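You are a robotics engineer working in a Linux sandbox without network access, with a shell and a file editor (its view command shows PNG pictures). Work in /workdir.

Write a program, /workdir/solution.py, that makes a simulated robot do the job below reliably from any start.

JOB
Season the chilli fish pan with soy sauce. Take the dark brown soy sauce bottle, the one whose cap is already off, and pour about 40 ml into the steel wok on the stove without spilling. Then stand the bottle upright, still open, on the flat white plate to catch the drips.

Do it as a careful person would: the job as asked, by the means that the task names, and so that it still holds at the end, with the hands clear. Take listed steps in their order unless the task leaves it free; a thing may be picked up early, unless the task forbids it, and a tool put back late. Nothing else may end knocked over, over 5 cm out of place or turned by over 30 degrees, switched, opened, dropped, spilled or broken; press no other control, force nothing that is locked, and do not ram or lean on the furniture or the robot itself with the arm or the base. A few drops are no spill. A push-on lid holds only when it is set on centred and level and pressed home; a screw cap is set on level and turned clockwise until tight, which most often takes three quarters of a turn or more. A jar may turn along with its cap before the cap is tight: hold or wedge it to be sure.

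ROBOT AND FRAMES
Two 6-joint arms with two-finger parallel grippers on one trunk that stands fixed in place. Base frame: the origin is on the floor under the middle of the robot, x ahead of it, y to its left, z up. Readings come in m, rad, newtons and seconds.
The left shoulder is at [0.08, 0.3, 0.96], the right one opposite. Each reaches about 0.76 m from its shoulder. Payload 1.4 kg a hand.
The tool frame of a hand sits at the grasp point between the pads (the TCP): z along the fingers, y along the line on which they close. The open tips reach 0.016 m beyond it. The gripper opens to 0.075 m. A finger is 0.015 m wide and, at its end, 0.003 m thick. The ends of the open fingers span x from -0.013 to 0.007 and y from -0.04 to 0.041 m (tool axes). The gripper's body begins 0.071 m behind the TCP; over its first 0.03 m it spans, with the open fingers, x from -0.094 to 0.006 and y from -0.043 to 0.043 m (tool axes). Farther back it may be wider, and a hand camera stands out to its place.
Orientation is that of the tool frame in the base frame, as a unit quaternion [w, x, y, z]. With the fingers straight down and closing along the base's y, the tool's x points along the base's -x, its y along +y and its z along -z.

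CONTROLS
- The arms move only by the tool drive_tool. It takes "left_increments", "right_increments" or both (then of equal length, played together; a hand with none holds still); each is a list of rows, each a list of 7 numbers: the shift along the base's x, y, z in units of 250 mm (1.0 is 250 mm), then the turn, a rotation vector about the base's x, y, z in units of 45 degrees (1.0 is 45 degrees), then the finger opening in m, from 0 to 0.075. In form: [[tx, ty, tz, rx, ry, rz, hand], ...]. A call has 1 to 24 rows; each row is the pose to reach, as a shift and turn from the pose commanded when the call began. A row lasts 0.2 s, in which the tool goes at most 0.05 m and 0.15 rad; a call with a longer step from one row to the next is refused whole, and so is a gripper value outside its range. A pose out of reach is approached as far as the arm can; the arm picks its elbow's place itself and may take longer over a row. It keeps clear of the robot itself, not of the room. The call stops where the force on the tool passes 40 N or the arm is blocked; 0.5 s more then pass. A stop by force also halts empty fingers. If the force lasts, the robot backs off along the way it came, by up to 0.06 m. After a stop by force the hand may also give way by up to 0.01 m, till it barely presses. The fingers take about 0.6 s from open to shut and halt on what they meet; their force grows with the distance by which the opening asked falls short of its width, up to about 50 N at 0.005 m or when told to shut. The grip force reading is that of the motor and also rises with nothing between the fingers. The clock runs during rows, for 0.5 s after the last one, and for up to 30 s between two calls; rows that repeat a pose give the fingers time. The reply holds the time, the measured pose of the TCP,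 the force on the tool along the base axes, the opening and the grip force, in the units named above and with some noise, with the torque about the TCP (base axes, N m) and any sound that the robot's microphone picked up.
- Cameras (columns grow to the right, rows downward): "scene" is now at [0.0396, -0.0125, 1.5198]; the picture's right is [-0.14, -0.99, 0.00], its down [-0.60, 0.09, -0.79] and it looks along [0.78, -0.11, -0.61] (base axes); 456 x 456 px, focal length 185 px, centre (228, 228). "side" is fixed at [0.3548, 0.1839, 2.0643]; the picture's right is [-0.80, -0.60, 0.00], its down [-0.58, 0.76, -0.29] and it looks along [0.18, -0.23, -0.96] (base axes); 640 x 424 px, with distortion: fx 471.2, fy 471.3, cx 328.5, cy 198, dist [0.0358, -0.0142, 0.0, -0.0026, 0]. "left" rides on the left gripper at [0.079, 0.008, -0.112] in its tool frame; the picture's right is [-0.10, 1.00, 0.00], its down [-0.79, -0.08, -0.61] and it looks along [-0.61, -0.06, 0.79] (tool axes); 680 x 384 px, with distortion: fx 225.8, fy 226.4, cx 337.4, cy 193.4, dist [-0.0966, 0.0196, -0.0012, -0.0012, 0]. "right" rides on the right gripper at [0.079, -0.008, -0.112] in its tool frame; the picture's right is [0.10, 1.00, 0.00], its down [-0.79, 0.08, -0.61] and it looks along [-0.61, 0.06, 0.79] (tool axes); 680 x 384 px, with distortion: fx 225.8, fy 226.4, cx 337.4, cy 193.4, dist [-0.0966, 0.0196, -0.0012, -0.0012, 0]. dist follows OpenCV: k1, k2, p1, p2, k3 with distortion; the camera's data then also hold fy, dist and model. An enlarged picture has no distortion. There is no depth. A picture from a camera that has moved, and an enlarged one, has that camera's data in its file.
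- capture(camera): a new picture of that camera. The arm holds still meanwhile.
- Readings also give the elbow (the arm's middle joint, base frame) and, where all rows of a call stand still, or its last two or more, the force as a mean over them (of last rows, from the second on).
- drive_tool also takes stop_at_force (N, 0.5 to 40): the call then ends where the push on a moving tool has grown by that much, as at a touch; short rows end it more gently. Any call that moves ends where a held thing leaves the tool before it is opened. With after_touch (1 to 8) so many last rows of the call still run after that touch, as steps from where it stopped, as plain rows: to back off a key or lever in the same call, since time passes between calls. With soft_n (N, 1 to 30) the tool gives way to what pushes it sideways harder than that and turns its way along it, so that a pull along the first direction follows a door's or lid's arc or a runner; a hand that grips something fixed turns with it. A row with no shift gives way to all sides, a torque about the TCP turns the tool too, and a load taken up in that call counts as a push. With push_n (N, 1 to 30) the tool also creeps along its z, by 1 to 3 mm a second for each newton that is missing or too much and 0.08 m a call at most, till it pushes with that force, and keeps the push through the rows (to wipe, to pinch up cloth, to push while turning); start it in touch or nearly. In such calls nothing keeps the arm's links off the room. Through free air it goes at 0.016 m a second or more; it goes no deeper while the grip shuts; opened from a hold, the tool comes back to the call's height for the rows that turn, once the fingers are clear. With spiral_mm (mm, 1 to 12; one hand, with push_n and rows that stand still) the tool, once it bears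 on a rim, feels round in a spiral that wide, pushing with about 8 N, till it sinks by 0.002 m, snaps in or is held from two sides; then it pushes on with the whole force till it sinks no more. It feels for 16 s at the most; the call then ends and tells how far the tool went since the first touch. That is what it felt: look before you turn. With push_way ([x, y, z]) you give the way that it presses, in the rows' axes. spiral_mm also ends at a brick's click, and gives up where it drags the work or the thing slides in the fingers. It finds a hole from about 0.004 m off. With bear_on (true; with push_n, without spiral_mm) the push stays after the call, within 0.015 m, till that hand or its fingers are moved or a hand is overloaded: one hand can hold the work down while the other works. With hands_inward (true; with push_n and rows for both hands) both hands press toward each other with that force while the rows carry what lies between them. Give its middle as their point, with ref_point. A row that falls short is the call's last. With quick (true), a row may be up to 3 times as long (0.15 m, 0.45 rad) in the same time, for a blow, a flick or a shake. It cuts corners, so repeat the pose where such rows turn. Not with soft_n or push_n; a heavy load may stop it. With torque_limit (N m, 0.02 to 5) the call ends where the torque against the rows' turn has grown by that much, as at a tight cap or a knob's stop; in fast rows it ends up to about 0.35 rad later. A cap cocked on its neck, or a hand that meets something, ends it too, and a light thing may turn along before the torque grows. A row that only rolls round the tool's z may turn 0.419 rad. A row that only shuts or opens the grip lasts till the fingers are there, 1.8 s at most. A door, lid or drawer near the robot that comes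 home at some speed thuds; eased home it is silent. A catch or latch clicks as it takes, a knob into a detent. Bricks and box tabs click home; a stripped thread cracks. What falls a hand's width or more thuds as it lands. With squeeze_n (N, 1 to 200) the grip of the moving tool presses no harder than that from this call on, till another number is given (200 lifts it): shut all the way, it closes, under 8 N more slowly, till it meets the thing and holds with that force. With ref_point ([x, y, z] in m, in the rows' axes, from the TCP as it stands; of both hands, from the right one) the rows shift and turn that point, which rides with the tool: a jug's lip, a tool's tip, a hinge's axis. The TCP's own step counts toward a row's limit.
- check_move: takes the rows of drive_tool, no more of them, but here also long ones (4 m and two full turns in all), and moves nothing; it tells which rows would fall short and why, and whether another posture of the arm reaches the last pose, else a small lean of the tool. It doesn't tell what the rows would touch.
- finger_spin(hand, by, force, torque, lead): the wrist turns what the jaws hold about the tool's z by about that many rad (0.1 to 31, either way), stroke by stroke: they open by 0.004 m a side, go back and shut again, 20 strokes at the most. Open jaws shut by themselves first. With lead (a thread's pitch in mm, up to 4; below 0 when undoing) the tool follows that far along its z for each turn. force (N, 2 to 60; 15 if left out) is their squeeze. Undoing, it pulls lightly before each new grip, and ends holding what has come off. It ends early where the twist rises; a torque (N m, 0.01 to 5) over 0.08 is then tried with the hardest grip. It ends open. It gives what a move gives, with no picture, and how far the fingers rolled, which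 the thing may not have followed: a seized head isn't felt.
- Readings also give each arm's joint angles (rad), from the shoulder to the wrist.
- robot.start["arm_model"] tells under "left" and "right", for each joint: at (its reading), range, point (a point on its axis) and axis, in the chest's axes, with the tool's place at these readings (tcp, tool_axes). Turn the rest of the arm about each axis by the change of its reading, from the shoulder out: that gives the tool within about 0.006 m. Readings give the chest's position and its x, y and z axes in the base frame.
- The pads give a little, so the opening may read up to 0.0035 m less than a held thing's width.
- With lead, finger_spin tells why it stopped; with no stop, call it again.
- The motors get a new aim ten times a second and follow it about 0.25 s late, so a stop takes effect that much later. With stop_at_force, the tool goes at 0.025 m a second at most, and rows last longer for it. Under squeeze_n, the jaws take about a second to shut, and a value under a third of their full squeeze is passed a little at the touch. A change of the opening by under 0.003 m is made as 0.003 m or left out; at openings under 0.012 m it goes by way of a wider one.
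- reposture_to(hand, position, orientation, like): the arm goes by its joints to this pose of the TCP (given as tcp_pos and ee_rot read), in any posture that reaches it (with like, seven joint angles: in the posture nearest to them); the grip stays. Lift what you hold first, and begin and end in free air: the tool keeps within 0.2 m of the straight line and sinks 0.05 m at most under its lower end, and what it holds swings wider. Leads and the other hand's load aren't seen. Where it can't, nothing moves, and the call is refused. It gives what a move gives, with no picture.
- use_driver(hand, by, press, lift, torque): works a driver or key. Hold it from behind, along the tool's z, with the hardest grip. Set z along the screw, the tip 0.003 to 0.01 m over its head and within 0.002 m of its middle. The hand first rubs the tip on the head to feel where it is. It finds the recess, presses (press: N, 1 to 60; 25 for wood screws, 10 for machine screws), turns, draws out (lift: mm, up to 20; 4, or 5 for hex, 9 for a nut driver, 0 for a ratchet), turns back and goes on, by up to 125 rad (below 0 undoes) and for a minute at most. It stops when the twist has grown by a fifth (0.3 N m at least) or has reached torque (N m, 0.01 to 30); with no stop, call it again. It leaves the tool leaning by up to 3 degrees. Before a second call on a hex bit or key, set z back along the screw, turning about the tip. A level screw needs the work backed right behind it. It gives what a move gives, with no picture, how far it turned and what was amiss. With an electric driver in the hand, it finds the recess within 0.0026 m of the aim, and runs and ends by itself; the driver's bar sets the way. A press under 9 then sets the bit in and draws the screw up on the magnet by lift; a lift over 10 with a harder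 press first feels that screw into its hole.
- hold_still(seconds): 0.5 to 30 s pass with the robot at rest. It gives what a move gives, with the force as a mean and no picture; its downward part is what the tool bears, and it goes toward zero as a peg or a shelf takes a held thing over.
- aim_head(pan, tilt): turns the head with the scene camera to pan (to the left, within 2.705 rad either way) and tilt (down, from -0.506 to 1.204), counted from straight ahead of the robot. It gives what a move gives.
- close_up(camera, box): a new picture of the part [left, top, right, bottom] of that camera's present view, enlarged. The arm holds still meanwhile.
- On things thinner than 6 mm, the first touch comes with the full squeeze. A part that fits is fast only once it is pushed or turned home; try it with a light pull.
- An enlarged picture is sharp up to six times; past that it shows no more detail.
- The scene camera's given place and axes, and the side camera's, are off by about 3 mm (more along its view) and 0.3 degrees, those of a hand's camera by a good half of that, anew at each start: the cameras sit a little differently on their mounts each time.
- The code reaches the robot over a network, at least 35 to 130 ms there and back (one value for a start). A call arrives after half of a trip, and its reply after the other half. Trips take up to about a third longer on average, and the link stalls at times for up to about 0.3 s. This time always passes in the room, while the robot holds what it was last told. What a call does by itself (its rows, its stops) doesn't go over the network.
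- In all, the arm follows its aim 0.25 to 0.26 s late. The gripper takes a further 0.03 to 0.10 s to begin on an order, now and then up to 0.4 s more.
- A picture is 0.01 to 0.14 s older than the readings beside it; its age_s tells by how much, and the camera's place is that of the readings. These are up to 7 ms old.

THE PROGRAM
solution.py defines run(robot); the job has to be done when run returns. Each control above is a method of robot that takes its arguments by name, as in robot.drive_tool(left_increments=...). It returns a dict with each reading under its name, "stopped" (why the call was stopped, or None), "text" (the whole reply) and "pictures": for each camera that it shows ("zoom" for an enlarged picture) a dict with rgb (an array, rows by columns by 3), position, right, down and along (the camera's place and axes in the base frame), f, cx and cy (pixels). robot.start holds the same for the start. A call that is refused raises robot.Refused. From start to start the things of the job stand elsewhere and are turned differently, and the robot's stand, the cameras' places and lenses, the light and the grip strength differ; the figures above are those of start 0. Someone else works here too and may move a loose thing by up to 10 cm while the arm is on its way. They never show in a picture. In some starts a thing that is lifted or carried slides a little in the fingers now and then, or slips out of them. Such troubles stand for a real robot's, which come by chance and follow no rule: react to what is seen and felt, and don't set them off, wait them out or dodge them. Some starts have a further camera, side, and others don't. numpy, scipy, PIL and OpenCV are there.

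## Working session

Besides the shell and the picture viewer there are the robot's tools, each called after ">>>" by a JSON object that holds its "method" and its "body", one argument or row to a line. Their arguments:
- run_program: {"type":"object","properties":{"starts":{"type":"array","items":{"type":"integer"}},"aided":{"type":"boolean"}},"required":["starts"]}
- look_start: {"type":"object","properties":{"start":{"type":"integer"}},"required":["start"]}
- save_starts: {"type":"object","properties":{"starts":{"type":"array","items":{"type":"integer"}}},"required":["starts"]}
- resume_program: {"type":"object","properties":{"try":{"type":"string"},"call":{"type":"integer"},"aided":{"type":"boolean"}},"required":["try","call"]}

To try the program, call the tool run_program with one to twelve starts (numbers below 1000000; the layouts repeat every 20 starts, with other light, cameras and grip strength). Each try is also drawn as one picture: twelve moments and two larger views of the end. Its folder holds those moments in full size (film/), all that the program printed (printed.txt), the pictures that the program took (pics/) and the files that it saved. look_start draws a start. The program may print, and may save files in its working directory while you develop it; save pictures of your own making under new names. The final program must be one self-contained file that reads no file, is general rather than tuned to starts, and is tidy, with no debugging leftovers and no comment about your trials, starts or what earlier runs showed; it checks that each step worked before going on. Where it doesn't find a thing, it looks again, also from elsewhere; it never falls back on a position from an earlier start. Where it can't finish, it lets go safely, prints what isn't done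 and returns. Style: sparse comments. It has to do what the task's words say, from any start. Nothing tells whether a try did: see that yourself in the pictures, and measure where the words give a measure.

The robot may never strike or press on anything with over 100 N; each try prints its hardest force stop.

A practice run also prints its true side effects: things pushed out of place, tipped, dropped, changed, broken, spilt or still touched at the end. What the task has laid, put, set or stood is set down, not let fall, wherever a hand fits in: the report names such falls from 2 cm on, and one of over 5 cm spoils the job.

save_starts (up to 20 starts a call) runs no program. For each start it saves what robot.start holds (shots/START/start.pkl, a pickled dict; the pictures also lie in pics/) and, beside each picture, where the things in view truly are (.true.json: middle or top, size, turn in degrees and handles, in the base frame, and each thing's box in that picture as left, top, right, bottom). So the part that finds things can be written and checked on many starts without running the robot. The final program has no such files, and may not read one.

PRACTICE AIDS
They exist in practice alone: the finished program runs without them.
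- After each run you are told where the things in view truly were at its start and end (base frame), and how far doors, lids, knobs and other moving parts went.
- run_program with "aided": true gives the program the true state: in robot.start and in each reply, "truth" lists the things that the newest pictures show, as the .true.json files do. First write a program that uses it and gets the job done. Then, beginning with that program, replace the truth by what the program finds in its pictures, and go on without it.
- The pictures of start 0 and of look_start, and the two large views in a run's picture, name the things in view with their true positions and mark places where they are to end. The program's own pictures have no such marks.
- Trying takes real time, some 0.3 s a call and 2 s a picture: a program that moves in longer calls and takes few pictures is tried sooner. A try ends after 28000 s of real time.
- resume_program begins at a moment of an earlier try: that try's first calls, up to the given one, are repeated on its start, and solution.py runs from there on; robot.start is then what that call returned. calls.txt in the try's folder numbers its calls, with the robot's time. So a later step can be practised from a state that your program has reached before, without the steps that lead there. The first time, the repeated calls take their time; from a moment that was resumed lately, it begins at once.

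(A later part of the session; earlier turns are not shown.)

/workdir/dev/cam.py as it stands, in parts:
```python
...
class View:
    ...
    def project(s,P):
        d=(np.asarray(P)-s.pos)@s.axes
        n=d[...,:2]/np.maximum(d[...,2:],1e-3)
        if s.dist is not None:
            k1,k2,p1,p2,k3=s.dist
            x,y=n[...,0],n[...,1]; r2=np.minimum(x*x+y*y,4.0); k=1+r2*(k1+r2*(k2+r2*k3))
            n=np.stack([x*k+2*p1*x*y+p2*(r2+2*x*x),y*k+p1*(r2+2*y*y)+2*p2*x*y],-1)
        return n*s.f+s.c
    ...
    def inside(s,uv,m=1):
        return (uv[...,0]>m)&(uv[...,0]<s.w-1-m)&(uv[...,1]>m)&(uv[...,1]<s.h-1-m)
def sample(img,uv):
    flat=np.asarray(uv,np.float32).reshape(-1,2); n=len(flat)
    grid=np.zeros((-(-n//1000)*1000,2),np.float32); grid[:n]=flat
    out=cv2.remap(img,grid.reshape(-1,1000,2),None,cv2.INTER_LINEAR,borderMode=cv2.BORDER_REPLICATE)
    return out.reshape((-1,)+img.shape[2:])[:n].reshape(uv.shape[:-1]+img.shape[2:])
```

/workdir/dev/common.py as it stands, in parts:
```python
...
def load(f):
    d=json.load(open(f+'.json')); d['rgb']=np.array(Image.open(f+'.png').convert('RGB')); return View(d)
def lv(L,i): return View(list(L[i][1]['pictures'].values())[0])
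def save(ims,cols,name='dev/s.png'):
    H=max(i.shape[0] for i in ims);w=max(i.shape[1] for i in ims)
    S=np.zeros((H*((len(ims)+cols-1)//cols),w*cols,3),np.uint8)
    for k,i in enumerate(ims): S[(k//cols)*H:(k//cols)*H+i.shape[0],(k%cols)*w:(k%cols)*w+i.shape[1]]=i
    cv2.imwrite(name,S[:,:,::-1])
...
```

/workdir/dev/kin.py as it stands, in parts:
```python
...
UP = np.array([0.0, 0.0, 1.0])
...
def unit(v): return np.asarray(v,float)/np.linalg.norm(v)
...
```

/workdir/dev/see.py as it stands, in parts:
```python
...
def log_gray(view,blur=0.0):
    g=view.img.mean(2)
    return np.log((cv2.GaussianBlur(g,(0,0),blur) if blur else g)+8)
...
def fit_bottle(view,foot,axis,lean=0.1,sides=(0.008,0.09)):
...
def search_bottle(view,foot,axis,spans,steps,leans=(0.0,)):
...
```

View /workdir/dev/s.png

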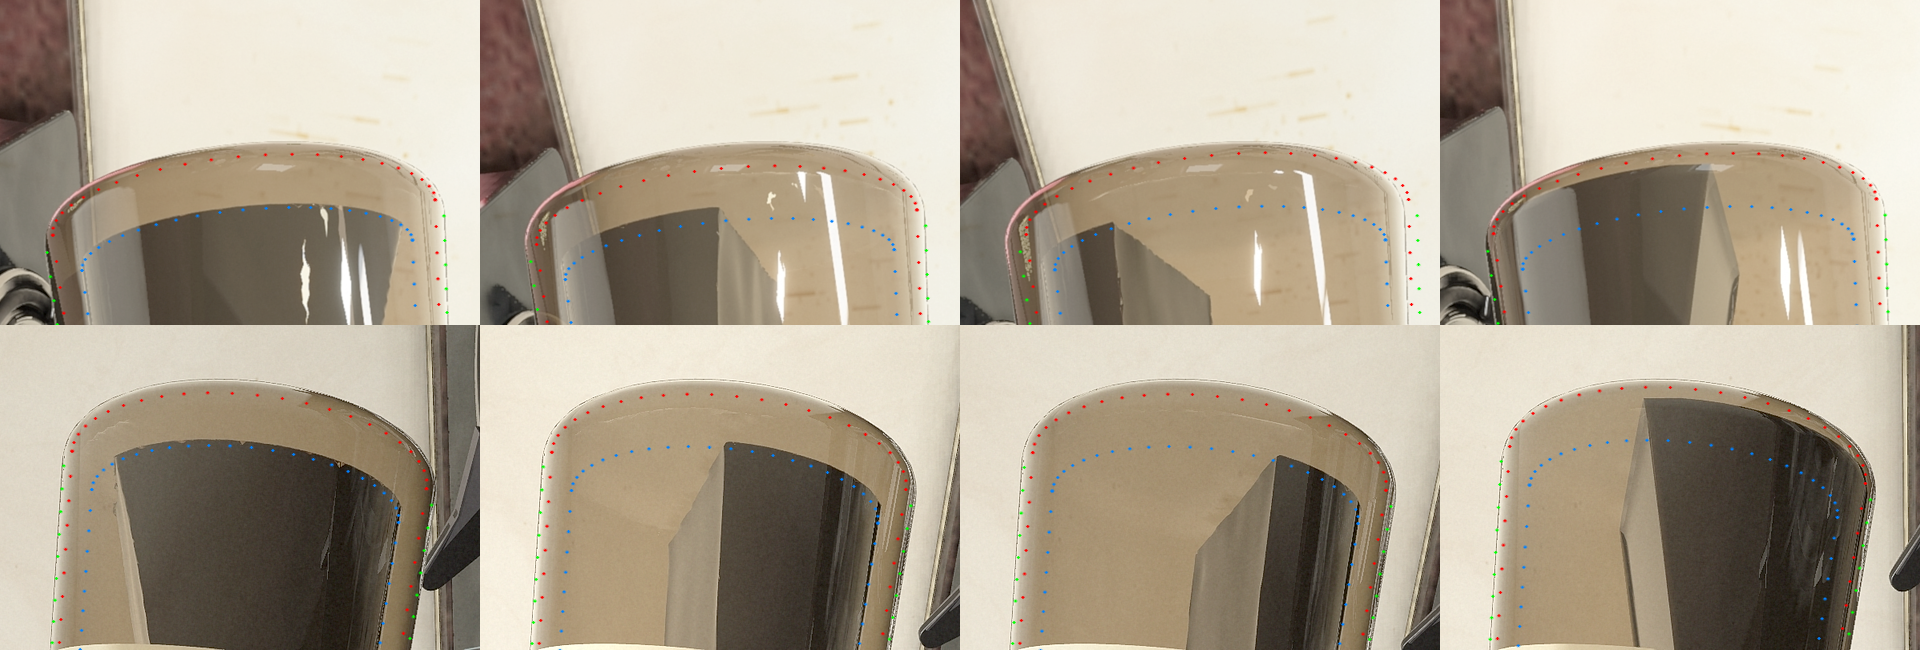

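```bash
cd /workdir; ls runs/002_start1/pics runs/003_start1/pics | tr '\n' ' '; cat > dev/v1.py <<'E'
exec(open('dev/common.py').read())
ims=[]
for s in (0,2,5,9,6,7,12,16,17,13):
    v=load(f'shots/{s}/pics/000_scene')
    ims.append(cv2.resize(v.rgb[130:370,110:420],None,fx=1.25,fy=1.25,interpolation=cv2.INTER_CUBIC))
save(ims,5)
E
python dev/v1.py
```

```text
runs/002_start1/pics: 000_left.json 000_left.png 000_right.json 000_right.png 000_scene.json 000_scene.png 000_side.json 000_side.png 001_zoom.json 001_zoom.png 002_zoom.json 002_zoom.png 003_zoom.json 003_zoom.png 004_zoom.json 004_zoom.png  runs/003_start1/pics: 000_left.json 000_left.png 000_right.json 000_right.png 000_scene.json 000_scene.png 000_side.json 000_side.png 001_zoom.json 001_zoom.png 007_left.json 007_left.png 010_left.json 010_left.png 013_left.json 013_left.png 015_left.json 015_left.png 016_zoom.json 016_zoom.png 025_left.json 025_left.png 026_zoom.json 026_zoom.png 027_zoom.json 027_zoom.png 029_left.json 029_left.png 030_zoom.json 030_zoom.png 031_zoom.json 031_zoom.png 033_left.json 033_left.png 034_zoom.json 034_zoom.png 035_zoom.json 035_zoom.png 038_left.json 038_left.png 039_zoom.json 039_zoom.png 040_zoom.json 040_zoom.png 042_left.json 042_left.png 043_zoom.json 043_zoom.png 044_zoom.json 044_zoom.png 046_left.json 046_left.png 047_zoom.json 047_zoom.png 048_zoom.json 048_zoom.png 050_left.json 050_left.png 051_zoom.json 051_zoom.png 052_zoom.json 052_zoom.png 055_left.json 055_left.png 056_zoom.json 056_zoom.png 057_zoom.json 057_zoom.png 059_left.json 059_left.png 060_zoom.json 060_zoom.png 061_zoom.json 061_zoom.png 064_zoom.json 064_zoom.png 065_zoom.json 065_zoom.png 070_left.json 070_left.png 072_left.json 072_left.png 075_left.json 075_left.png 077_left.json 077_left.png 079_left.json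 079_left.png 084_zoom.json 084_zoom.png 
```

View /workdir/dev/s.png

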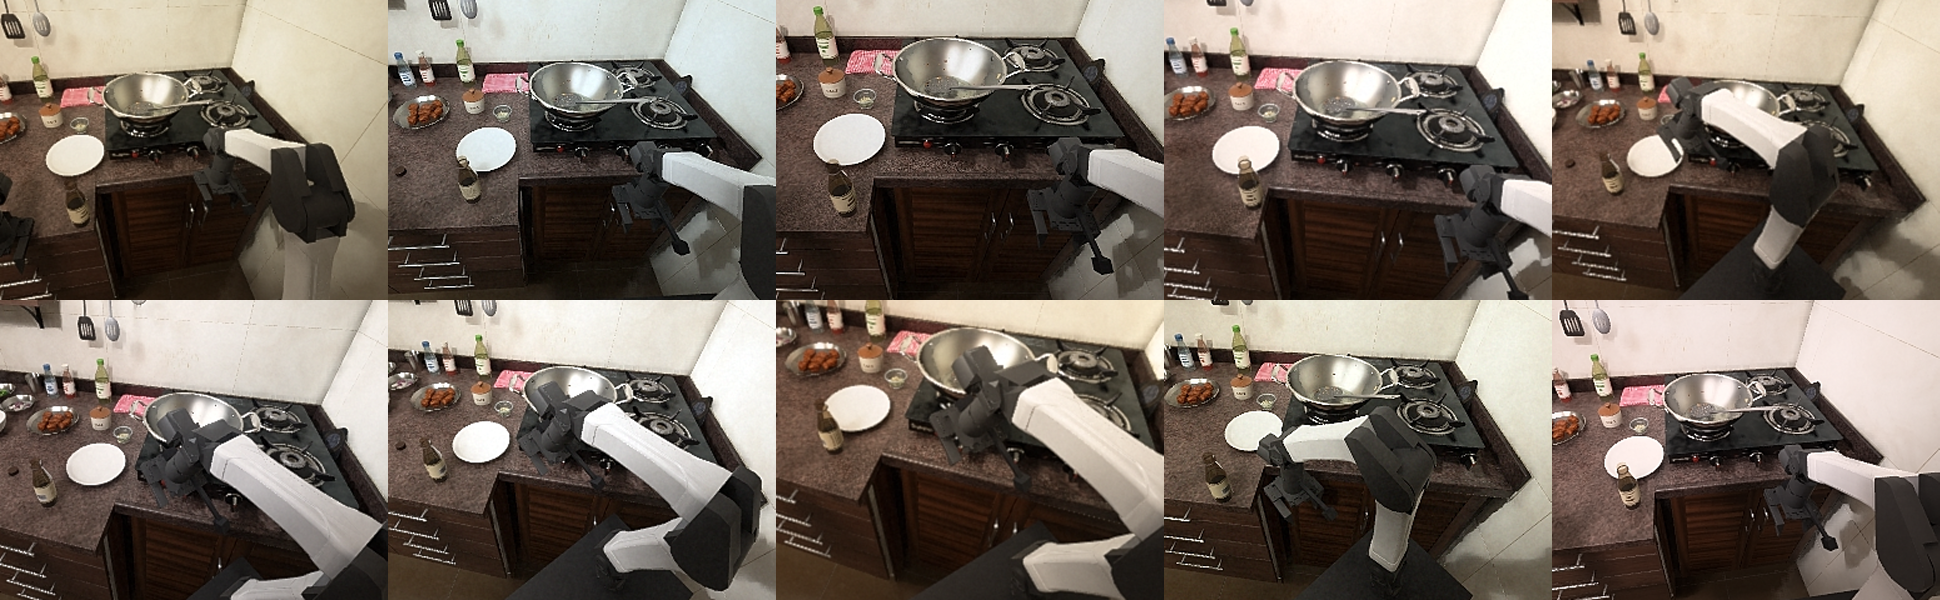

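```bash
cd /workdir; cat > dev/v1.py <<'E'
exec(open('dev/common.py').read())
ims=[]
for s in (1,2,3):
    for k in (1,2,3,4):
        v=load(f'runs/002_start{s}/pics/00{k}_zoom')
        if v.w==v.h: ims.append(v.rgb)
save(ims,min(len(ims),4) if len(ims)!=9 else 3)
for s in range(20):
    st=pickle.load(open(f'shots/{s}/start.pkl','rb'))
    T={t['name']:t for c in ('scene','side') for t in json.load(open(f'shots/{s}/pics/000_{c}.true.json'))['things']}
    w=T['steel kadai']['centre']; side='left' if w[1]>-0.3 else 'right'
    print(s,side,st[side+'_tcp_pos'],st[side+'_joint angles'],'w',w[:2],'b',T['soy sauce bottle']['centre'][:2],'p',T['serving plate']['centre'][:2],st['chest position'])
E
python dev/v1.py
```

```text
0 left [0.3097, 0.2975, 0.8861] [0.005, 0.133, 0.0, 2.061, 0.927, 1.564, -0.003] w [0.722, -0.11] b [0.402, 0.114] p [0.65, 0.15] [0.0001, 0.0, 0.9602]
1 left [0.2382, 0.4612, 1.0343] [-0.632, 0.023, 0.0, 1.585, 1.529, 1.566, -0.628] w [0.672, -0.06] b [0.424, 0.162] p [0.584, 0.268] [-0.0003, -0.0, 0.9599]
2 left [0.2361, 0.4617, 1.0336] [-0.632, 0.026, 0.0, 1.585, 1.532, 1.576, -0.627] w [0.672, -0.16] b [0.406, 0.158] p [0.58, 0.139] [-0.0, -0.0, 0.96]
3 left [0.2378, 0.4608, 1.0344] [-0.632, 0.024, 0.0, 1.585, 1.531, 1.566, -0.627] w [0.672, -0.06] b [0.386, 0.211] p [0.6, 0.2] [0.0002, 0.0001, 0.96]
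4 left [0.2359, 0.4622, 1.0337] [-0.632, 0.026, 0.0, 1.585, 1.532, 1.58, -0.625] w [0.672, -0.06] b [0.391, 0.153] p [0.584, 0.255] [0.0001, 0.0, 0.9598]
5 left [0.2367, 0.463, 1.0344] [-0.632, 0.024, 0.0, 1.585, 1.529, 1.58, -0.628] w [0.672, -0.06] b [0.374, 0.179] p [0.586, 0.213] [0.0, -0.0, 0.96]
6 right [0.3978, -0.2975, 1.0357] [0.005, -0.031, 0.0, 1.667, 1.0, 1.566, -0.005] w [0.433, -0.518] b [0.502, -0.093] p [0.551, -0.26] [-0.0, 0.0003, 0.9601]
7 right [0.3072, -0.2987, 1.0346] [0.005, -0.367, 0.0, 1.937, 1.07, 1.571, -0.003] w [0.468, -0.482] b [0.562, -0.039] p [0.624, -0.214] [0.0002, -0.0002, 0.9599]
8 left [0.237, 0.4625, 1.0343] [-0.632, 0.024, 0.0, 1.585, 1.529, 1.576, -0.628] w [0.672, -0.11] b [0.351, 0.2] p [0.59, 0.175] [0.0002, -0.0001, 0.9602]
9 left [0.2411, 0.4668, 1.0333] [-0.632, 0.028, 0.0, 1.581, 1.508, 1.581, -0.627] w [0.672, -0.01] b [0.411, 0.205] p [0.584, 0.276] [0.0002, -0.0001, 0.9598]
10 left [0.237, 0.4621, 1.0341] [-0.632, 0.024, 0.0, 1.585, 1.529, 1.574, -0.627] w [0.672, -0.06] b [0.349, 0.224] p [0.581, 0.273] [-0.0002, 0.0001, 0.9601]
11 left [0.2382, 0.4616, 1.0342] [-0.632, 0.024, 0.0, 1.585, 1.527, 1.567, -0.627] w [0.672, -0.06] b [0.39, 0.256] p [0.584, 0.267] [0.0001, 0.0001, 0.96]
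12 right [0.3071, -0.2973, 1.0347] [0.005, -0.367, 0.0, 1.937, 1.07, 1.56, -0.003] w [0.468, -0.482] b [0.537, -0.042] p [0.597, -0.209] [-0.0, 0.0, 0.9599]
13 left [0.2402, 0.4658, 1.0352] [-0.63, 0.021, 0.0, 1.583, 1.51, 1.583, -0.628] w [0.672, -0.11] b [0.43, 0.14] p [0.6, 0.15] [-0.0001, 0.0001, 0.9601]
14 left [0.2368, 0.463, 1.0349] [-0.632, 0.024, 0.0, 1.585, 1.529, 1.58, -0.627] w [0.672, -0.06] b [0.415, 0.263] p [0.591, 0.291] [0.0, -0.0002, 0.96]
15 left [0.2362, 0.4625, 1.0344] [-0.632, 0.023, 0.0, 1.585, 1.531, 1.58, -0.627] w [0.672, -0.06] b [0.384, 0.184] p [0.6, 0.2] [-0.0001, 0.0, 0.9599]
16 right [0.3069, -0.298, 1.0349] [0.005, -0.368, 0.0, 1.937, 1.072, 1.566, -0.005] w [0.503, -0.447] b [0.564, -0.063] p [0.678, -0.165] [0.0, -0.0001, 0.9602]
17 right [0.2985, -0.2445, 0.8841] [0.192, 0.134, 0.0, 2.073, 0.935, 1.566, 0.192] w [0.503, -0.518] b [0.465, -0.095] p [0.636, -0.283] [0.0, -0.0001, 0.9601]
18 left [0.238, 0.4609, 1.0339] [-0.632, 0.024, 0.0, 1.585, 1.529, 1.566, -0.627] w [0.672, -0.06] b [0.354, 0.179] p [0.584, 0.269] [-0.0, -0.0002, 0.96]
19 left [0.2381, 0.4613, 1.0342] [-0.632, 0.024, 0.0, 1.585, 1.529, 1.566, -0.628] w [0.672, -0.11] b [0.386, 0.163] p [0.581, 0.212] [0.0001, 0.0001, 0.96]
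```

View /workdir/dev/s.png

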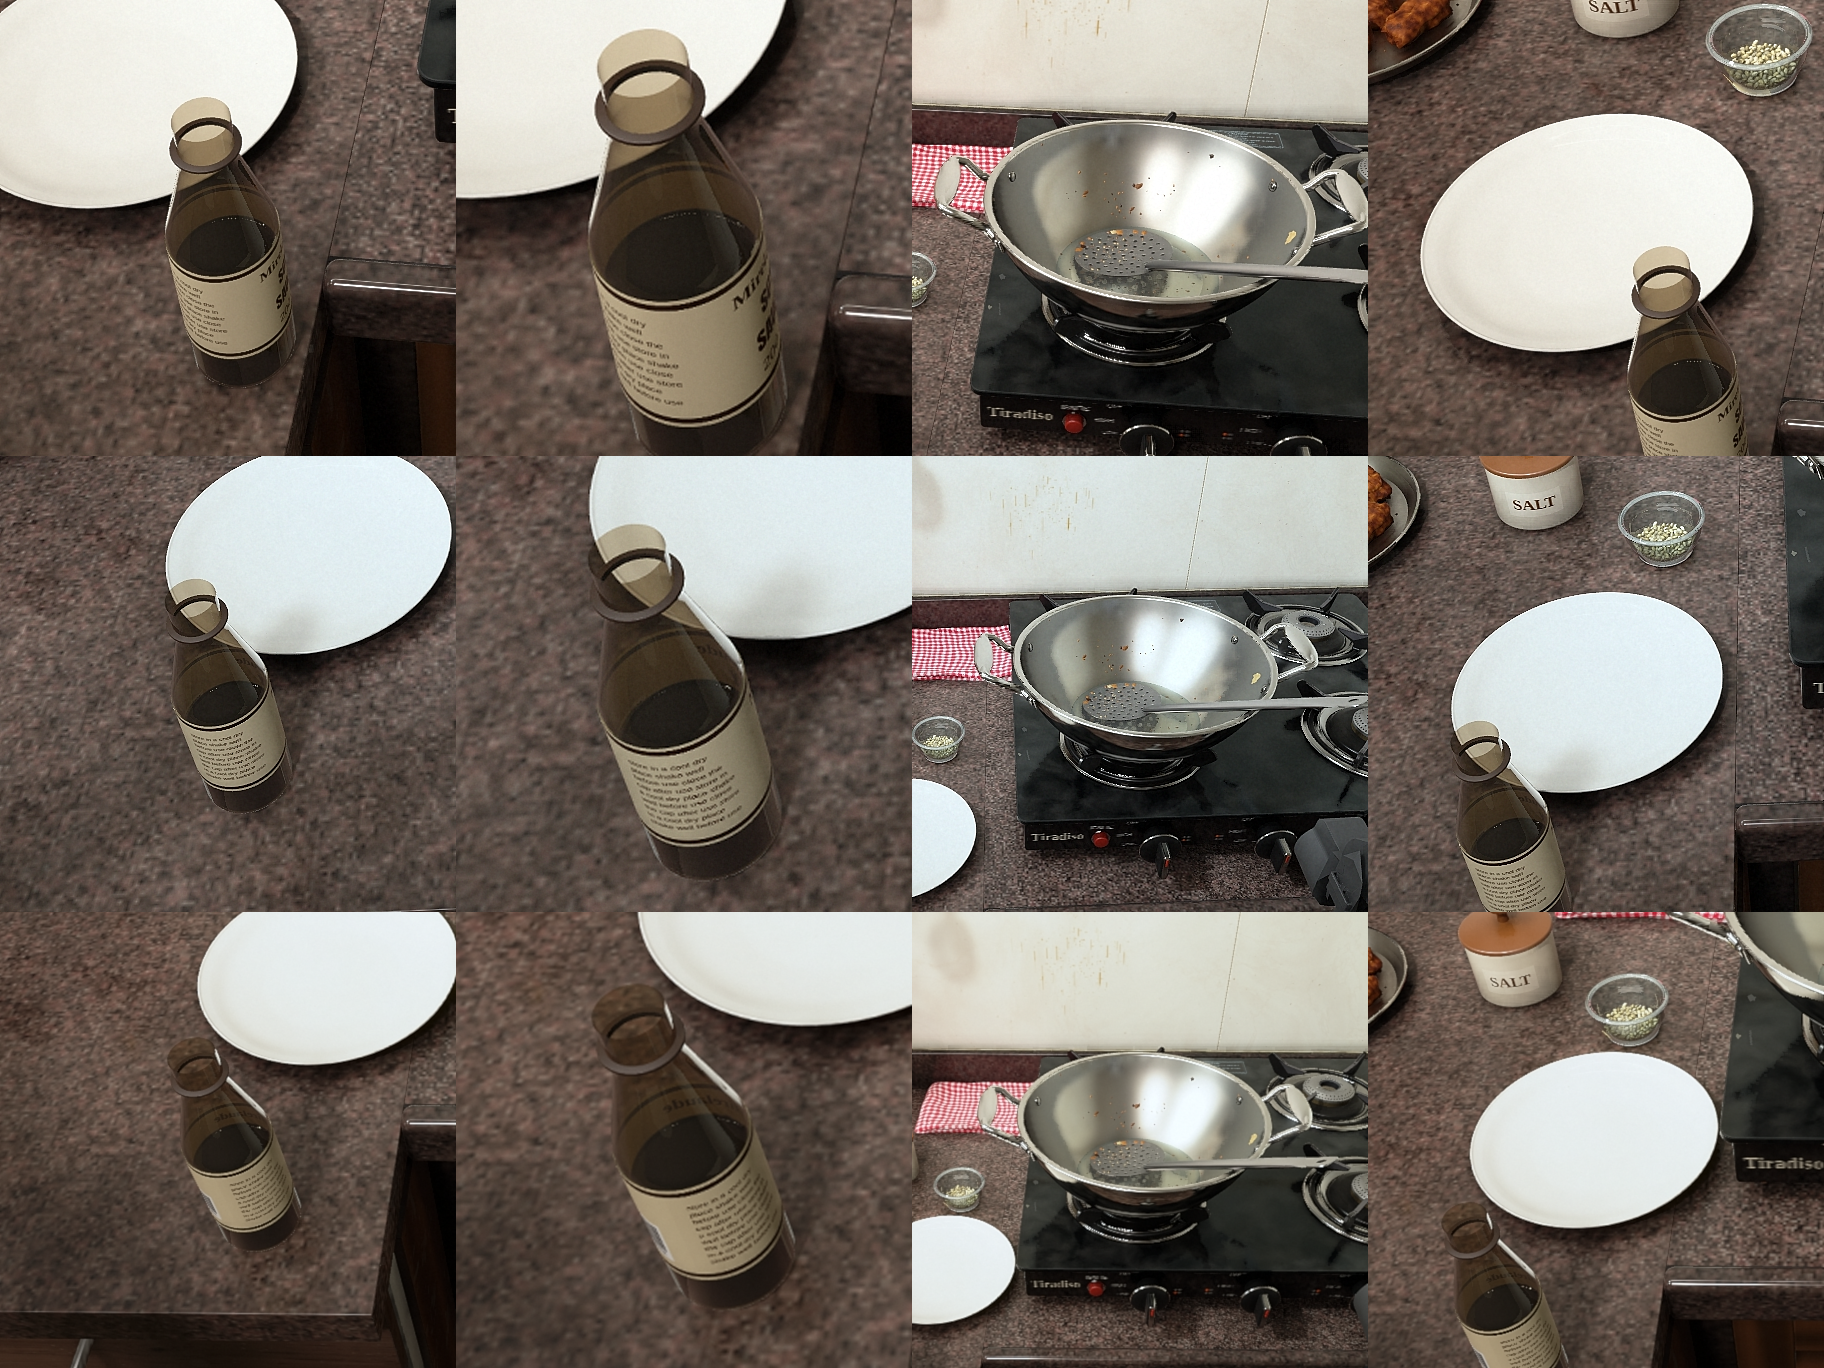

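```bash
cd /workdir; cat > dev/liq.py <<'E'
PROFILE_A=([0.002,0.095,0.103,0.118,0.133,0.145,0.168],[0.0247,0.0247,0.0237,0.0192,0.0147,0.0116,0.0116])
PROFILE_B=([0.0045,0.095,0.103,0.118,0.133,0.145,0.168],[0.0218,0.0218,0.021,0.0165,0.012,0.009,0.009])
def volume(level,cos,P):
    s=np.linspace(P[0][0],P[0][-1],200); r=np.interp(s,*P)
    y=np.clip((level-s*cos)/np.sqrt(1-cos*cos)/r,-1,1)
    return 1e6*np.trapezoid(r*r*(np.arccos(-y)+y*np.sqrt(1-y*y)),s)
def wall_points(view,foot,axis,up,levels,s,radius):
    cos=up@axis; e=unit(up-cos*axis); n=np.cross(axis,e); n*=np.sign(n@(view.pos-foot))
    y=np.clip((levels[:,None]-s*cos)/np.sqrt(1-cos*cos),-radius,radius)
    return foot+s[:,None]*axis+y[...,None]*e+np.sqrt(radius**2-y*y)[...,None]*n
E
cat > dev/l1.py <<'E'
exec(open('dev/common.py').read()); exec(open('dev/see.py').read()); exec(open('dev/liq.py').read())
ims=[]
for run in ('004_start0','004_start6'):
    L=pickle.load(open(f'runs/{run}/log.pkl','rb'))
    I=(7,11,14,17,20,23,24,25,28,29,30,33,34,36,39); F=[]
    for i in I:
        v=lv(L,i); _,r,p,R,q=L[i]
        if not F:
            a=R@L[4][3].T@UP; f=p-0.083*a
            C=search_bottle(v,f,a,(0.03,0.035,0.045),(0.005,0.0035,0.0013),(-0.1,-0.033,0.033,0.1))
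            f,a,ql=max([fit_bottle(v,c[1],c[2]) for c in C],key=lambda x:x[2])
        else: f,a,ql=fit_bottle(v,p+R@F[0][:3],R@F[0][3:])
        F.append(np.r_[R.T@(f-p),R.T@a])
    print(np.std(F,0)); F=np.median(F,0)
    for i in I:
        v=lv(L,i); _,r,p,R,q=L[i]
        if L[i+1][0]=='hz': v=lv(L,i+1)
        f,a=p+R@F[:3],unit(R@F[3:]); g=log_gray(v,0.6)
        rad=0.0247 if i==39 else 0.0218
        lev=np.arange(-0.021,0.026,0.0001); s=np.arange(0.003,0.029,0.0002)
        best=None
        e=unit(UP-a[2]*a)
        for dt in np.radians(np.arange(-5,5.1,0.25)):
            th=np.arccos(a[2])+dt; up=np.cos(th)*a+np.sin(th)*e
            ss=np.arange(0.007,0.0235,0.0005)
            uv=v.project(wall_points(v,f,a,up,lev,ss,rad)); U=sample(g,uv); ok=v.inside(uv).all(0)
            U=U[:,ok] if ok.sum()>5 else U
            k=2 if v.dist is None else 5
            d=np.clip(np.roll(U,-k,0)-np.roll(U,k,0),-1,1).mean(1)
            from scipy.ndimage import minimum_filter1d
            pr=np.median(U[:,:8],1); above=np.minimum.accumulate(pr[::-1])[::-1]
            sc=d*(np.roll(above,-25)-np.roll(pr,10)>0.2); sc[:20]=0; sc[-30:]=0
            j=sc.argmax()
            if best is None or sc[j]>best[0]: best=(sc[j],lev[j],th,dt)
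        sc,H,th,dt=best
        y=(H-0.016*np.cos(th))/np.sin(th)
        th0=np.arccos(a[2])+np.radians(1.2 if run[-1]=='0' else 1.5); H0=y*np.sin(th0)+0.016*np.cos(th0)
        print(i,'tilt %.1f dt %.2f sc %.2f y %.2f  VA %.1f VB %.1f  lip y %.1f'%(np.degrees(np.arccos(a[2])),np.degrees(dt),sc,y*1e3,volume(H0,np.cos(th0),PROFILE_A),volume(H0,np.cos(th0),PROFILE_B),1e3*(H0-0.168*np.cos(th0))/np.sin(th0)))
        up=np.cos(th)*a+np.sin(th)*e
        im=(255*(sample(v.img,v.project(wall_points(v,f,a,up,lev,s,rad)))/255)**0.7).astype(np.uint8)[::-1].copy()
        im[len(lev)-1-int(round((H-lev[0])/0.0001)),::4]=(0,255,0); ims.append(im)
save(ims,15)
E
python dev/l1.py
```

```text
[0.0004 0.0012 0.0004 0.0015 0.0012 0.0035]
7 tilt 74.9 dt -4.00 sc 0.36 y 14.45  VA 128.4 VB 97.6  lip y -23.3
11 tilt 79.4 dt 5.00 sc 0.50 y 10.29  VA 128.3 VB 97.5  lip y -14.8
14 tilt 82.2 dt 3.75 sc 0.56 y 5.78  VA 116.1 VB 86.9  lip y -11.9
17 tilt 84.5 dt 3.00 sc 0.47 y 4.91  VA 125.8 VB 94.5  lip y -6.5
20 tilt 85.9 dt -1.50 sc 0.57 y 0.25  VA 103.8 VB 75.9  lip y -7.4
23 tilt 85.9 dt 1.75 sc 0.51 y -2.65  VA 84.6 VB 60.1  lip y -10.3
24 tilt 85.9 dt 1.00 sc 0.50 y -3.66  VA 78.1 VB 54.9  lip y -11.3
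25 tilt 87.3 dt 2.75 sc 0.80 y -3.99  VA 84.4 VB 59.5  lip y -8.0
28 tilt 87.3 dt 1.50 sc 0.49 y -5.04  VA 77.5 VB 53.9  lip y -9.1
29 tilt 87.3 dt 1.25 sc 0.46 y -6.31  VA 69.4 VB 47.5  lip y -10.3
30 tilt 88.3 dt -2.50 sc 0.49 y -11.89  VA 42.7 VB 26.0  lip y -13.1
33 tilt 88.3 dt 1.25 sc 0.42 y -12.41  VA 40.0 VB 23.8  lip y -13.6
34 tilt 88.3 dt 0.50 sc 0.38 y -12.73  VA 38.4 VB 22.6  lip y -13.9
36 tilt 80.9 dt 3.25 sc 0.73 y -3.25  VA 58.1 VB 39.1  lip y -24.4
39 tilt 75.6 dt 1.00 sc 0.65 y -0.31  VA 55.5 VB 37.6  lip y -35.9
[0.0003 0.0003 0.0002 0.0006 0.0012 0.0014]
7 tilt 73.3 dt -0.75 sc 0.75 y 13.63  VA 118.1 VB 89.1  lip y -27.6
11 tilt 78.8 dt 1.25 sc 0.93 y 9.89  VA 124.1 VB 94.0  lip y -16.1
14 tilt 81.1 dt 1.50 sc 0.98 y 7.80  VA 124.2 VB 93.8  lip y -12.0
17 tilt 83.1 dt 1.00 sc 0.91 y 5.38  VA 121.4 VB 91.0  lip y -9.0
20 tilt 84.9 dt 1.00 sc 0.94 y 2.95  VA 117.0 VB 87.1  lip y -6.7
23 tilt 84.9 dt 3.00 sc 0.82 y 1.01  VA 103.8 VB 76.0  lip y -8.6
24 tilt 84.9 dt 1.00 sc 0.80 y -0.15  VA 96.1 VB 69.7  lip y -9.8
25 tilt 86.3 dt 2.00 sc 0.92 y -2.08  VA 92.3 VB 66.2  lip y -8.0
28 tilt 86.3 dt 2.00 sc 0.83 y -3.09  VA 85.7 VB 60.8  lip y -9.0
29 tilt 86.3 dt 1.50 sc 0.79 y -3.93  VA 80.2 VB 56.4  lip y -9.9
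30 tilt 87.1 dt 2.75 sc 0.97 y -4.34  VA 83.0 VB 58.3  lip y -8.0
33 tilt 87.1 dt 2.25 sc 0.74 y -5.18  VA 77.5 VB 53.8  lip y -8.8
34 tilt 87.1 dt 2.00 sc 0.80 y -5.75  VA 73.8 VB 50.9  lip y -9.4
36 tilt 79.4 dt 3.00 sc 1.00 y -0.11  VA 69.9 VB 48.9  lip y -24.4
39 tilt 74.2 dt 1.75 sc 0.77 y 3.22  VA 68.5 VB 48.2  lip y -35.5
```

View /workdir/dev/s.png

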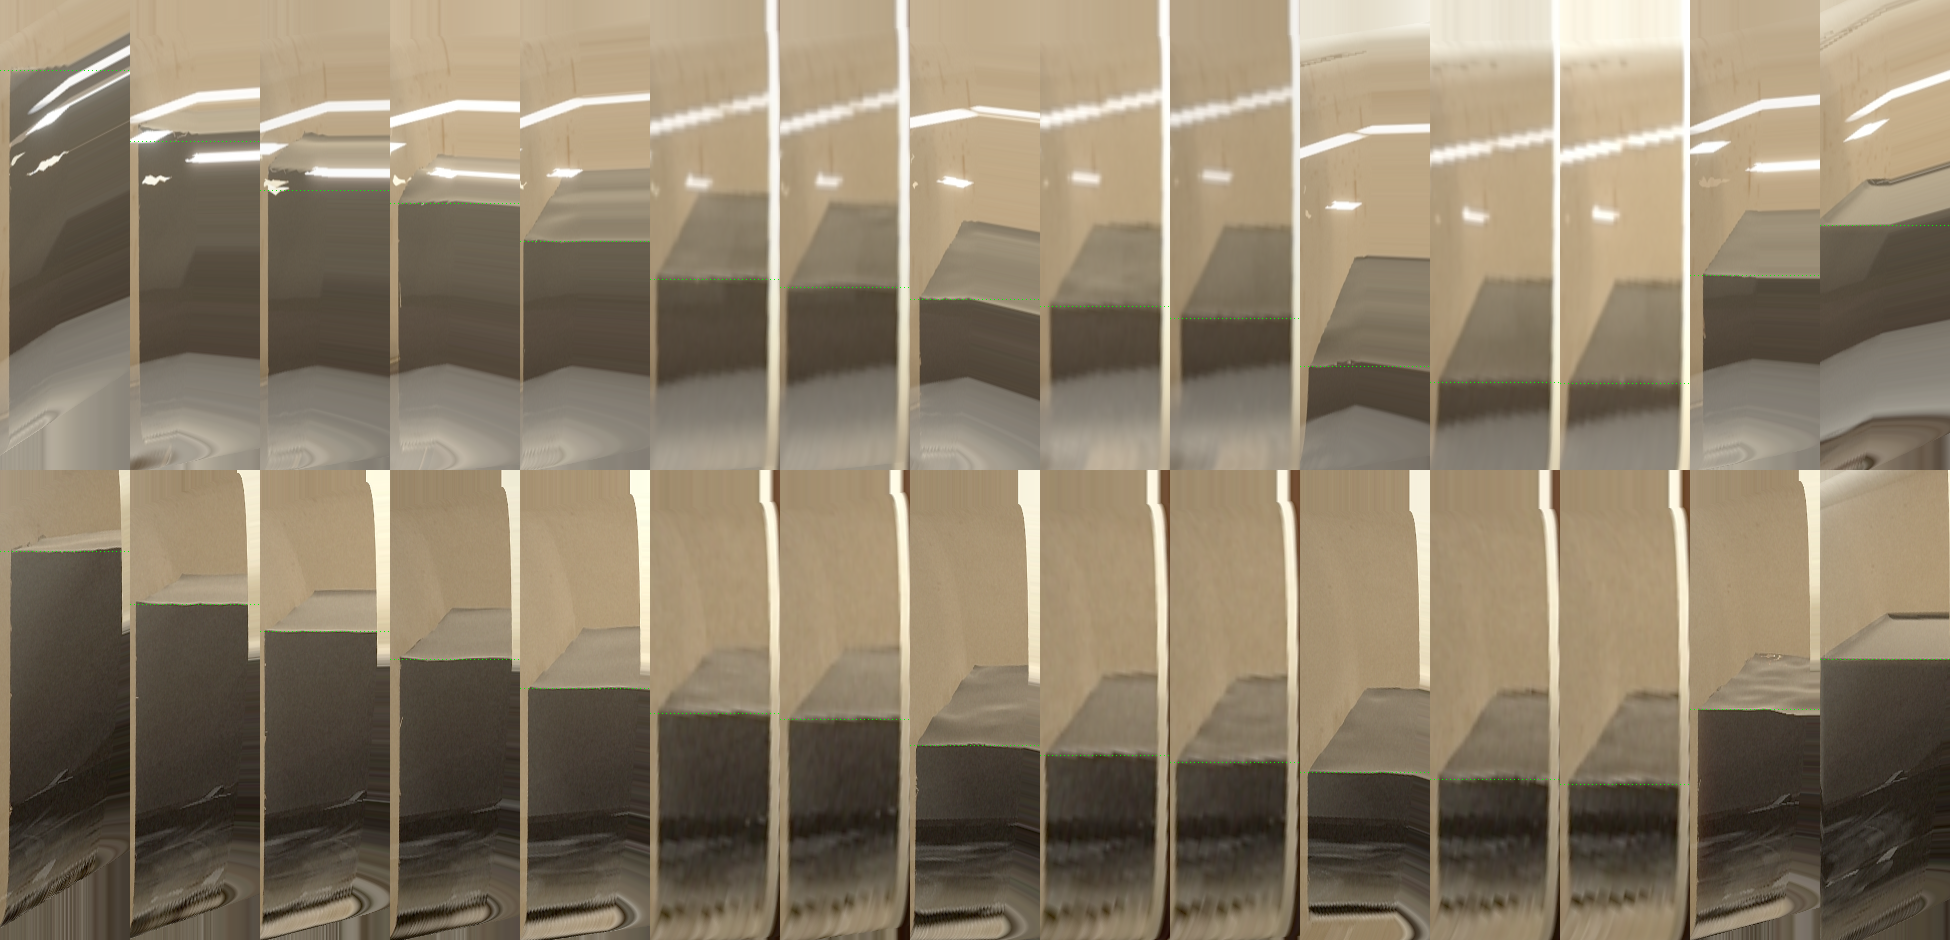

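```bash
cd /workdir; cat > dev/e2.py <<'E'
exec(open('dev/common.py').read())
L=pickle.load(open(f'runs/004_start0/log.pkl','rb'))
for i in (1,2,3,7,8,9,20,21,22,23,24,25,26,28,29,30,31,32,33,34):
    _,r,p,R,q=L[i]; pic=list(r['pictures'].values())[0]
    print(i,R.T@(pic['position']-p),R.T@pic['along'],R.T@pic['right'],pic['f'],pic['cx'],pic['cy'],pic['age_s'],r.get('taken'))
print(L[8][1]['text'][:600])
st=pickle.load(open('shots/6/start.pkl','rb')); print(st['arm_model']['right']['range'])
for s in (0,1,2,6):
  st=pickle.load(open(f'shots/{s}/start.pkl','rb'))
  for side in ('left','right'):
    w,x,y,z=st[side+'_ee_rot'];R=Rot.from_quat([x,y,z,w]).as_matrix();pic=st['pictures'][side]
    print(s,side,R.T@(pic['position']-st[side+'_tcp_pos']),R.T@pic['along'],R.T@pic['right'],pic['f'],pic['rgb'].shape)
E
python dev/e2.py; sed -n 1,60p runs/004_start0/calls.txt | cut -c1-110
```

```text
1 [ 0.0792  0.0077 -0.1127] [-0.6092 -0.0609  0.7906] [-0.0981  0.9953  0.001 ] 225.8 337.4 193.4 0.038 
2 [ 0.0792  0.0077 -0.1127] [-0.6092 -0.061   0.7907] [-0.0981  0.9952  0.0012] 594.8 331.0 552.6 0.055 None
3 [ 0.0792  0.0077 -0.1127] [-0.6092 -0.0611  0.7906] [-0.0982  0.9952  0.0013] 650.2 331.2 247.4 0.048 None
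7 [ 0.0789  0.0073 -0.1126] [-0.6084 -0.0606  0.7913] [-0.0988  0.9951  0.0004] 225.8 337.4 193.4 0.045 
8 [ 0.0789  0.0073 -0.1126] [-0.6084 -0.0608  0.7913] [-0.0988  0.995   0.0005] 840.0 389.1 775.6 0.048 None
9 [ 0.0787  0.0073 -0.1129] [-0.6075 -0.0608  0.792 ] [-0.0995  0.995   0.    ] 931.4 393.2 -5.6 0.052 None
20 [ 0.0789  0.0072 -0.1128] [-0.6084 -0.0595  0.7915] [-0.0985  0.9952 -0.0009] 225.8 337.4 193.4 0.054 
21 [ 0.0799  0.0072 -0.1126] [-0.6075 -0.0604  0.7921] [-0.0988  0.9951  0.0001] 840.0 389.1 775.6 0.048 None
22 [ 0.0798  0.007  -0.1126] [-0.6077 -0.0609  0.7918] [-0.099   0.9951  0.0005] 931.4 393.2 -5.6 0.051 None
23 [ 0.0793  0.0069 -0.1123] [-0.608  -0.0605  0.7916] [-0.0987  0.9951  0.0004] 225.8 337.4 193.4 0.054 
24 [ 0.0793  0.0069 -0.1123] [-0.608  -0.0606  0.7916] [-0.0988  0.9951  0.0004] 225.8 337.4 193.4 0.036 
25 [ 0.0788  0.0074 -0.1127] [-0.6085 -0.0592  0.7913] [-0.0973  0.9953 -0.0004] 225.8 337.4 193.4 0.035 
26 [ 0.0788  0.0074 -0.1127] [-0.6085 -0.0592  0.7913] [-0.0972  0.9953 -0.0004] 840.0 389.1 775.6 0.028 None
28 [ 0.0788  0.0074 -0.1127] [-0.6086 -0.0589  0.7913] [-0.0972  0.9954 -0.0006] 225.8 337.4 193.4 0.025 
29 [ 0.0787  0.0075 -0.1127] [-0.6087 -0.0585  0.7912] [-0.097   0.9953 -0.001 ] 225.8 337.4 193.4 0.04 
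30 [ 0.0785  0.0062 -0.1123] [-0.6085 -0.0645  0.7909] [-0.1002  0.995   0.004 ] 225.8 337.4 193.4 0.038 
31 [ 0.0784  0.0052 -0.1119] [-0.6084 -0.0671  0.7908] [-0.1006  0.9949  0.0069] 840.0 389.1 775.6 0.031 None
32 [ 0.0784  0.0052 -0.1119] [-0.6083 -0.0672  0.7909] [-0.1006  0.9949  0.007 ] 931.4 393.2 -5.6 0.025 None
33 [ 0.0784  0.005  -0.1119] [-0.6083 -0.0676  0.7909] [-0.1008  0.995   0.0073] 225.8 337.4 193.4 0.028 
34 [ 0.0784  0.005  -0.1119] [-0.6083 -0.0677  0.7908] [-0.1009  0.9949  0.0076] 225.8 337.4 193.4 0.043 
3.72 times; it has an f, cx and cy of its own
[[-2.58309, 3.01942], [-1.53589, 2.05949], [0.0, 0.0], [0.03491, 3.05433], [-1.53589, 1.53589], [0.03491, 3.10669], [-2.05949, 2.05949]]
0 left [ 0.0792  0.0077 -0.1123] [-0.6086 -0.0592  0.7912] [-0.0982  0.9951 -0.0012] 225.8 (384, 680, 3)
0 right [ 0.0785 -0.0087 -0.1124] [-0.6089  0.0615  0.7908] [ 0.099   0.9951 -0.001 ] 225.8 (384, 680, 3)
1 left [ 0.0787  0.0081 -0.112 ] [-0.6082 -0.0595  0.7915] [-0.0979  0.9952 -0.0003] 225.8 (384, 680, 3)
1 right [ 0.0808 -0.008  -0.112 ] [-0.6076  0.0594  0.7921] [ 0.0962  0.9954 -0.001 ] 225.8 (384, 680, 3)
2 left [ 0.0783  0.0076 -0.1121] [-0.6092 -0.0585  0.7908] [-0.0973  0.9952 -0.0013] 225.8 (384, 680, 3)
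2 right [ 0.0785 -0.0065 -0.1123] [-0.6087  0.0609  0.7911] [ 0.0983  0.9952 -0.0009] 225.8 (384, 680, 3)
6 left [ 0.0788  0.0075 -0.1122] [-0.6091 -0.0572  0.791 ] [-0.0952  0.9955 -0.0013] 225.8 (384, 680, 3)
6 right [ 0.0785 -0.0068 -0.1123] [-0.6101  0.0624  0.7898] [ 0.0984  0.9951 -0.0024] 225.8 (384, 680, 3)
1 0.1 s close_up
2 3.0 s drive_tool
3 4.6 s drive_tool
4 6.2 s drive_tool
5 6.9 s drive_tool
6 7.0 s capture
7 7.0 s close_up
8 7.1 s close_up
9 8.8 s drive_tool
10 9.6 s drive_tool
11 9.7 s capture
12 11.8 s drive_tool
13 11.9 s capture
14 13.3 s drive_tool
15 13.3 s capture
16 18.1 s drive_tool
17 18.9 s drive_tool
18 18.9 s capture
19 19.0 s close_up
20 19.1 s close_up
21 19.1 s close_up
22 20.3 s drive_tool
23 20.4 s capture
24 20.4 s close_up
25 20.5 s close_up
26 21.5 s drive_tool
27 21.5 s capture
28 21.6 s close_up
29 21.7 s close_up
30 22.6 s drive_tool
31 22.7 s capture
32 22.7 s close_up
33 22.8 s close_up
34 23.7 s drive_tool
35 23.7 s capture
36 23.8 s close_up
37 23.9 s close_up
38 25.4 s hold_still
39 25.5 s capture
40 28.0 s hold_still
41 28.1 s capture
42 28.9 s drive_tool
43 28.9 s capture
44 29.0 s close_up
45 29.0 s close_up
46 30.6 s hold_still
47 30.6 s capture
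48 33.2 s hold_still
49 33.2 s capture
50 34.0 s drive_tool
51 34.1 s capture
52 34.1 s close_up
53 34.2 s close_up
54 35.7 s hold_still
55 35.8 s capture
56 38.3 s hold_still
57 38.4 s capture
58 38.5 s close_up
59 40.0 s drive_tool
60 40.1 s capture
```

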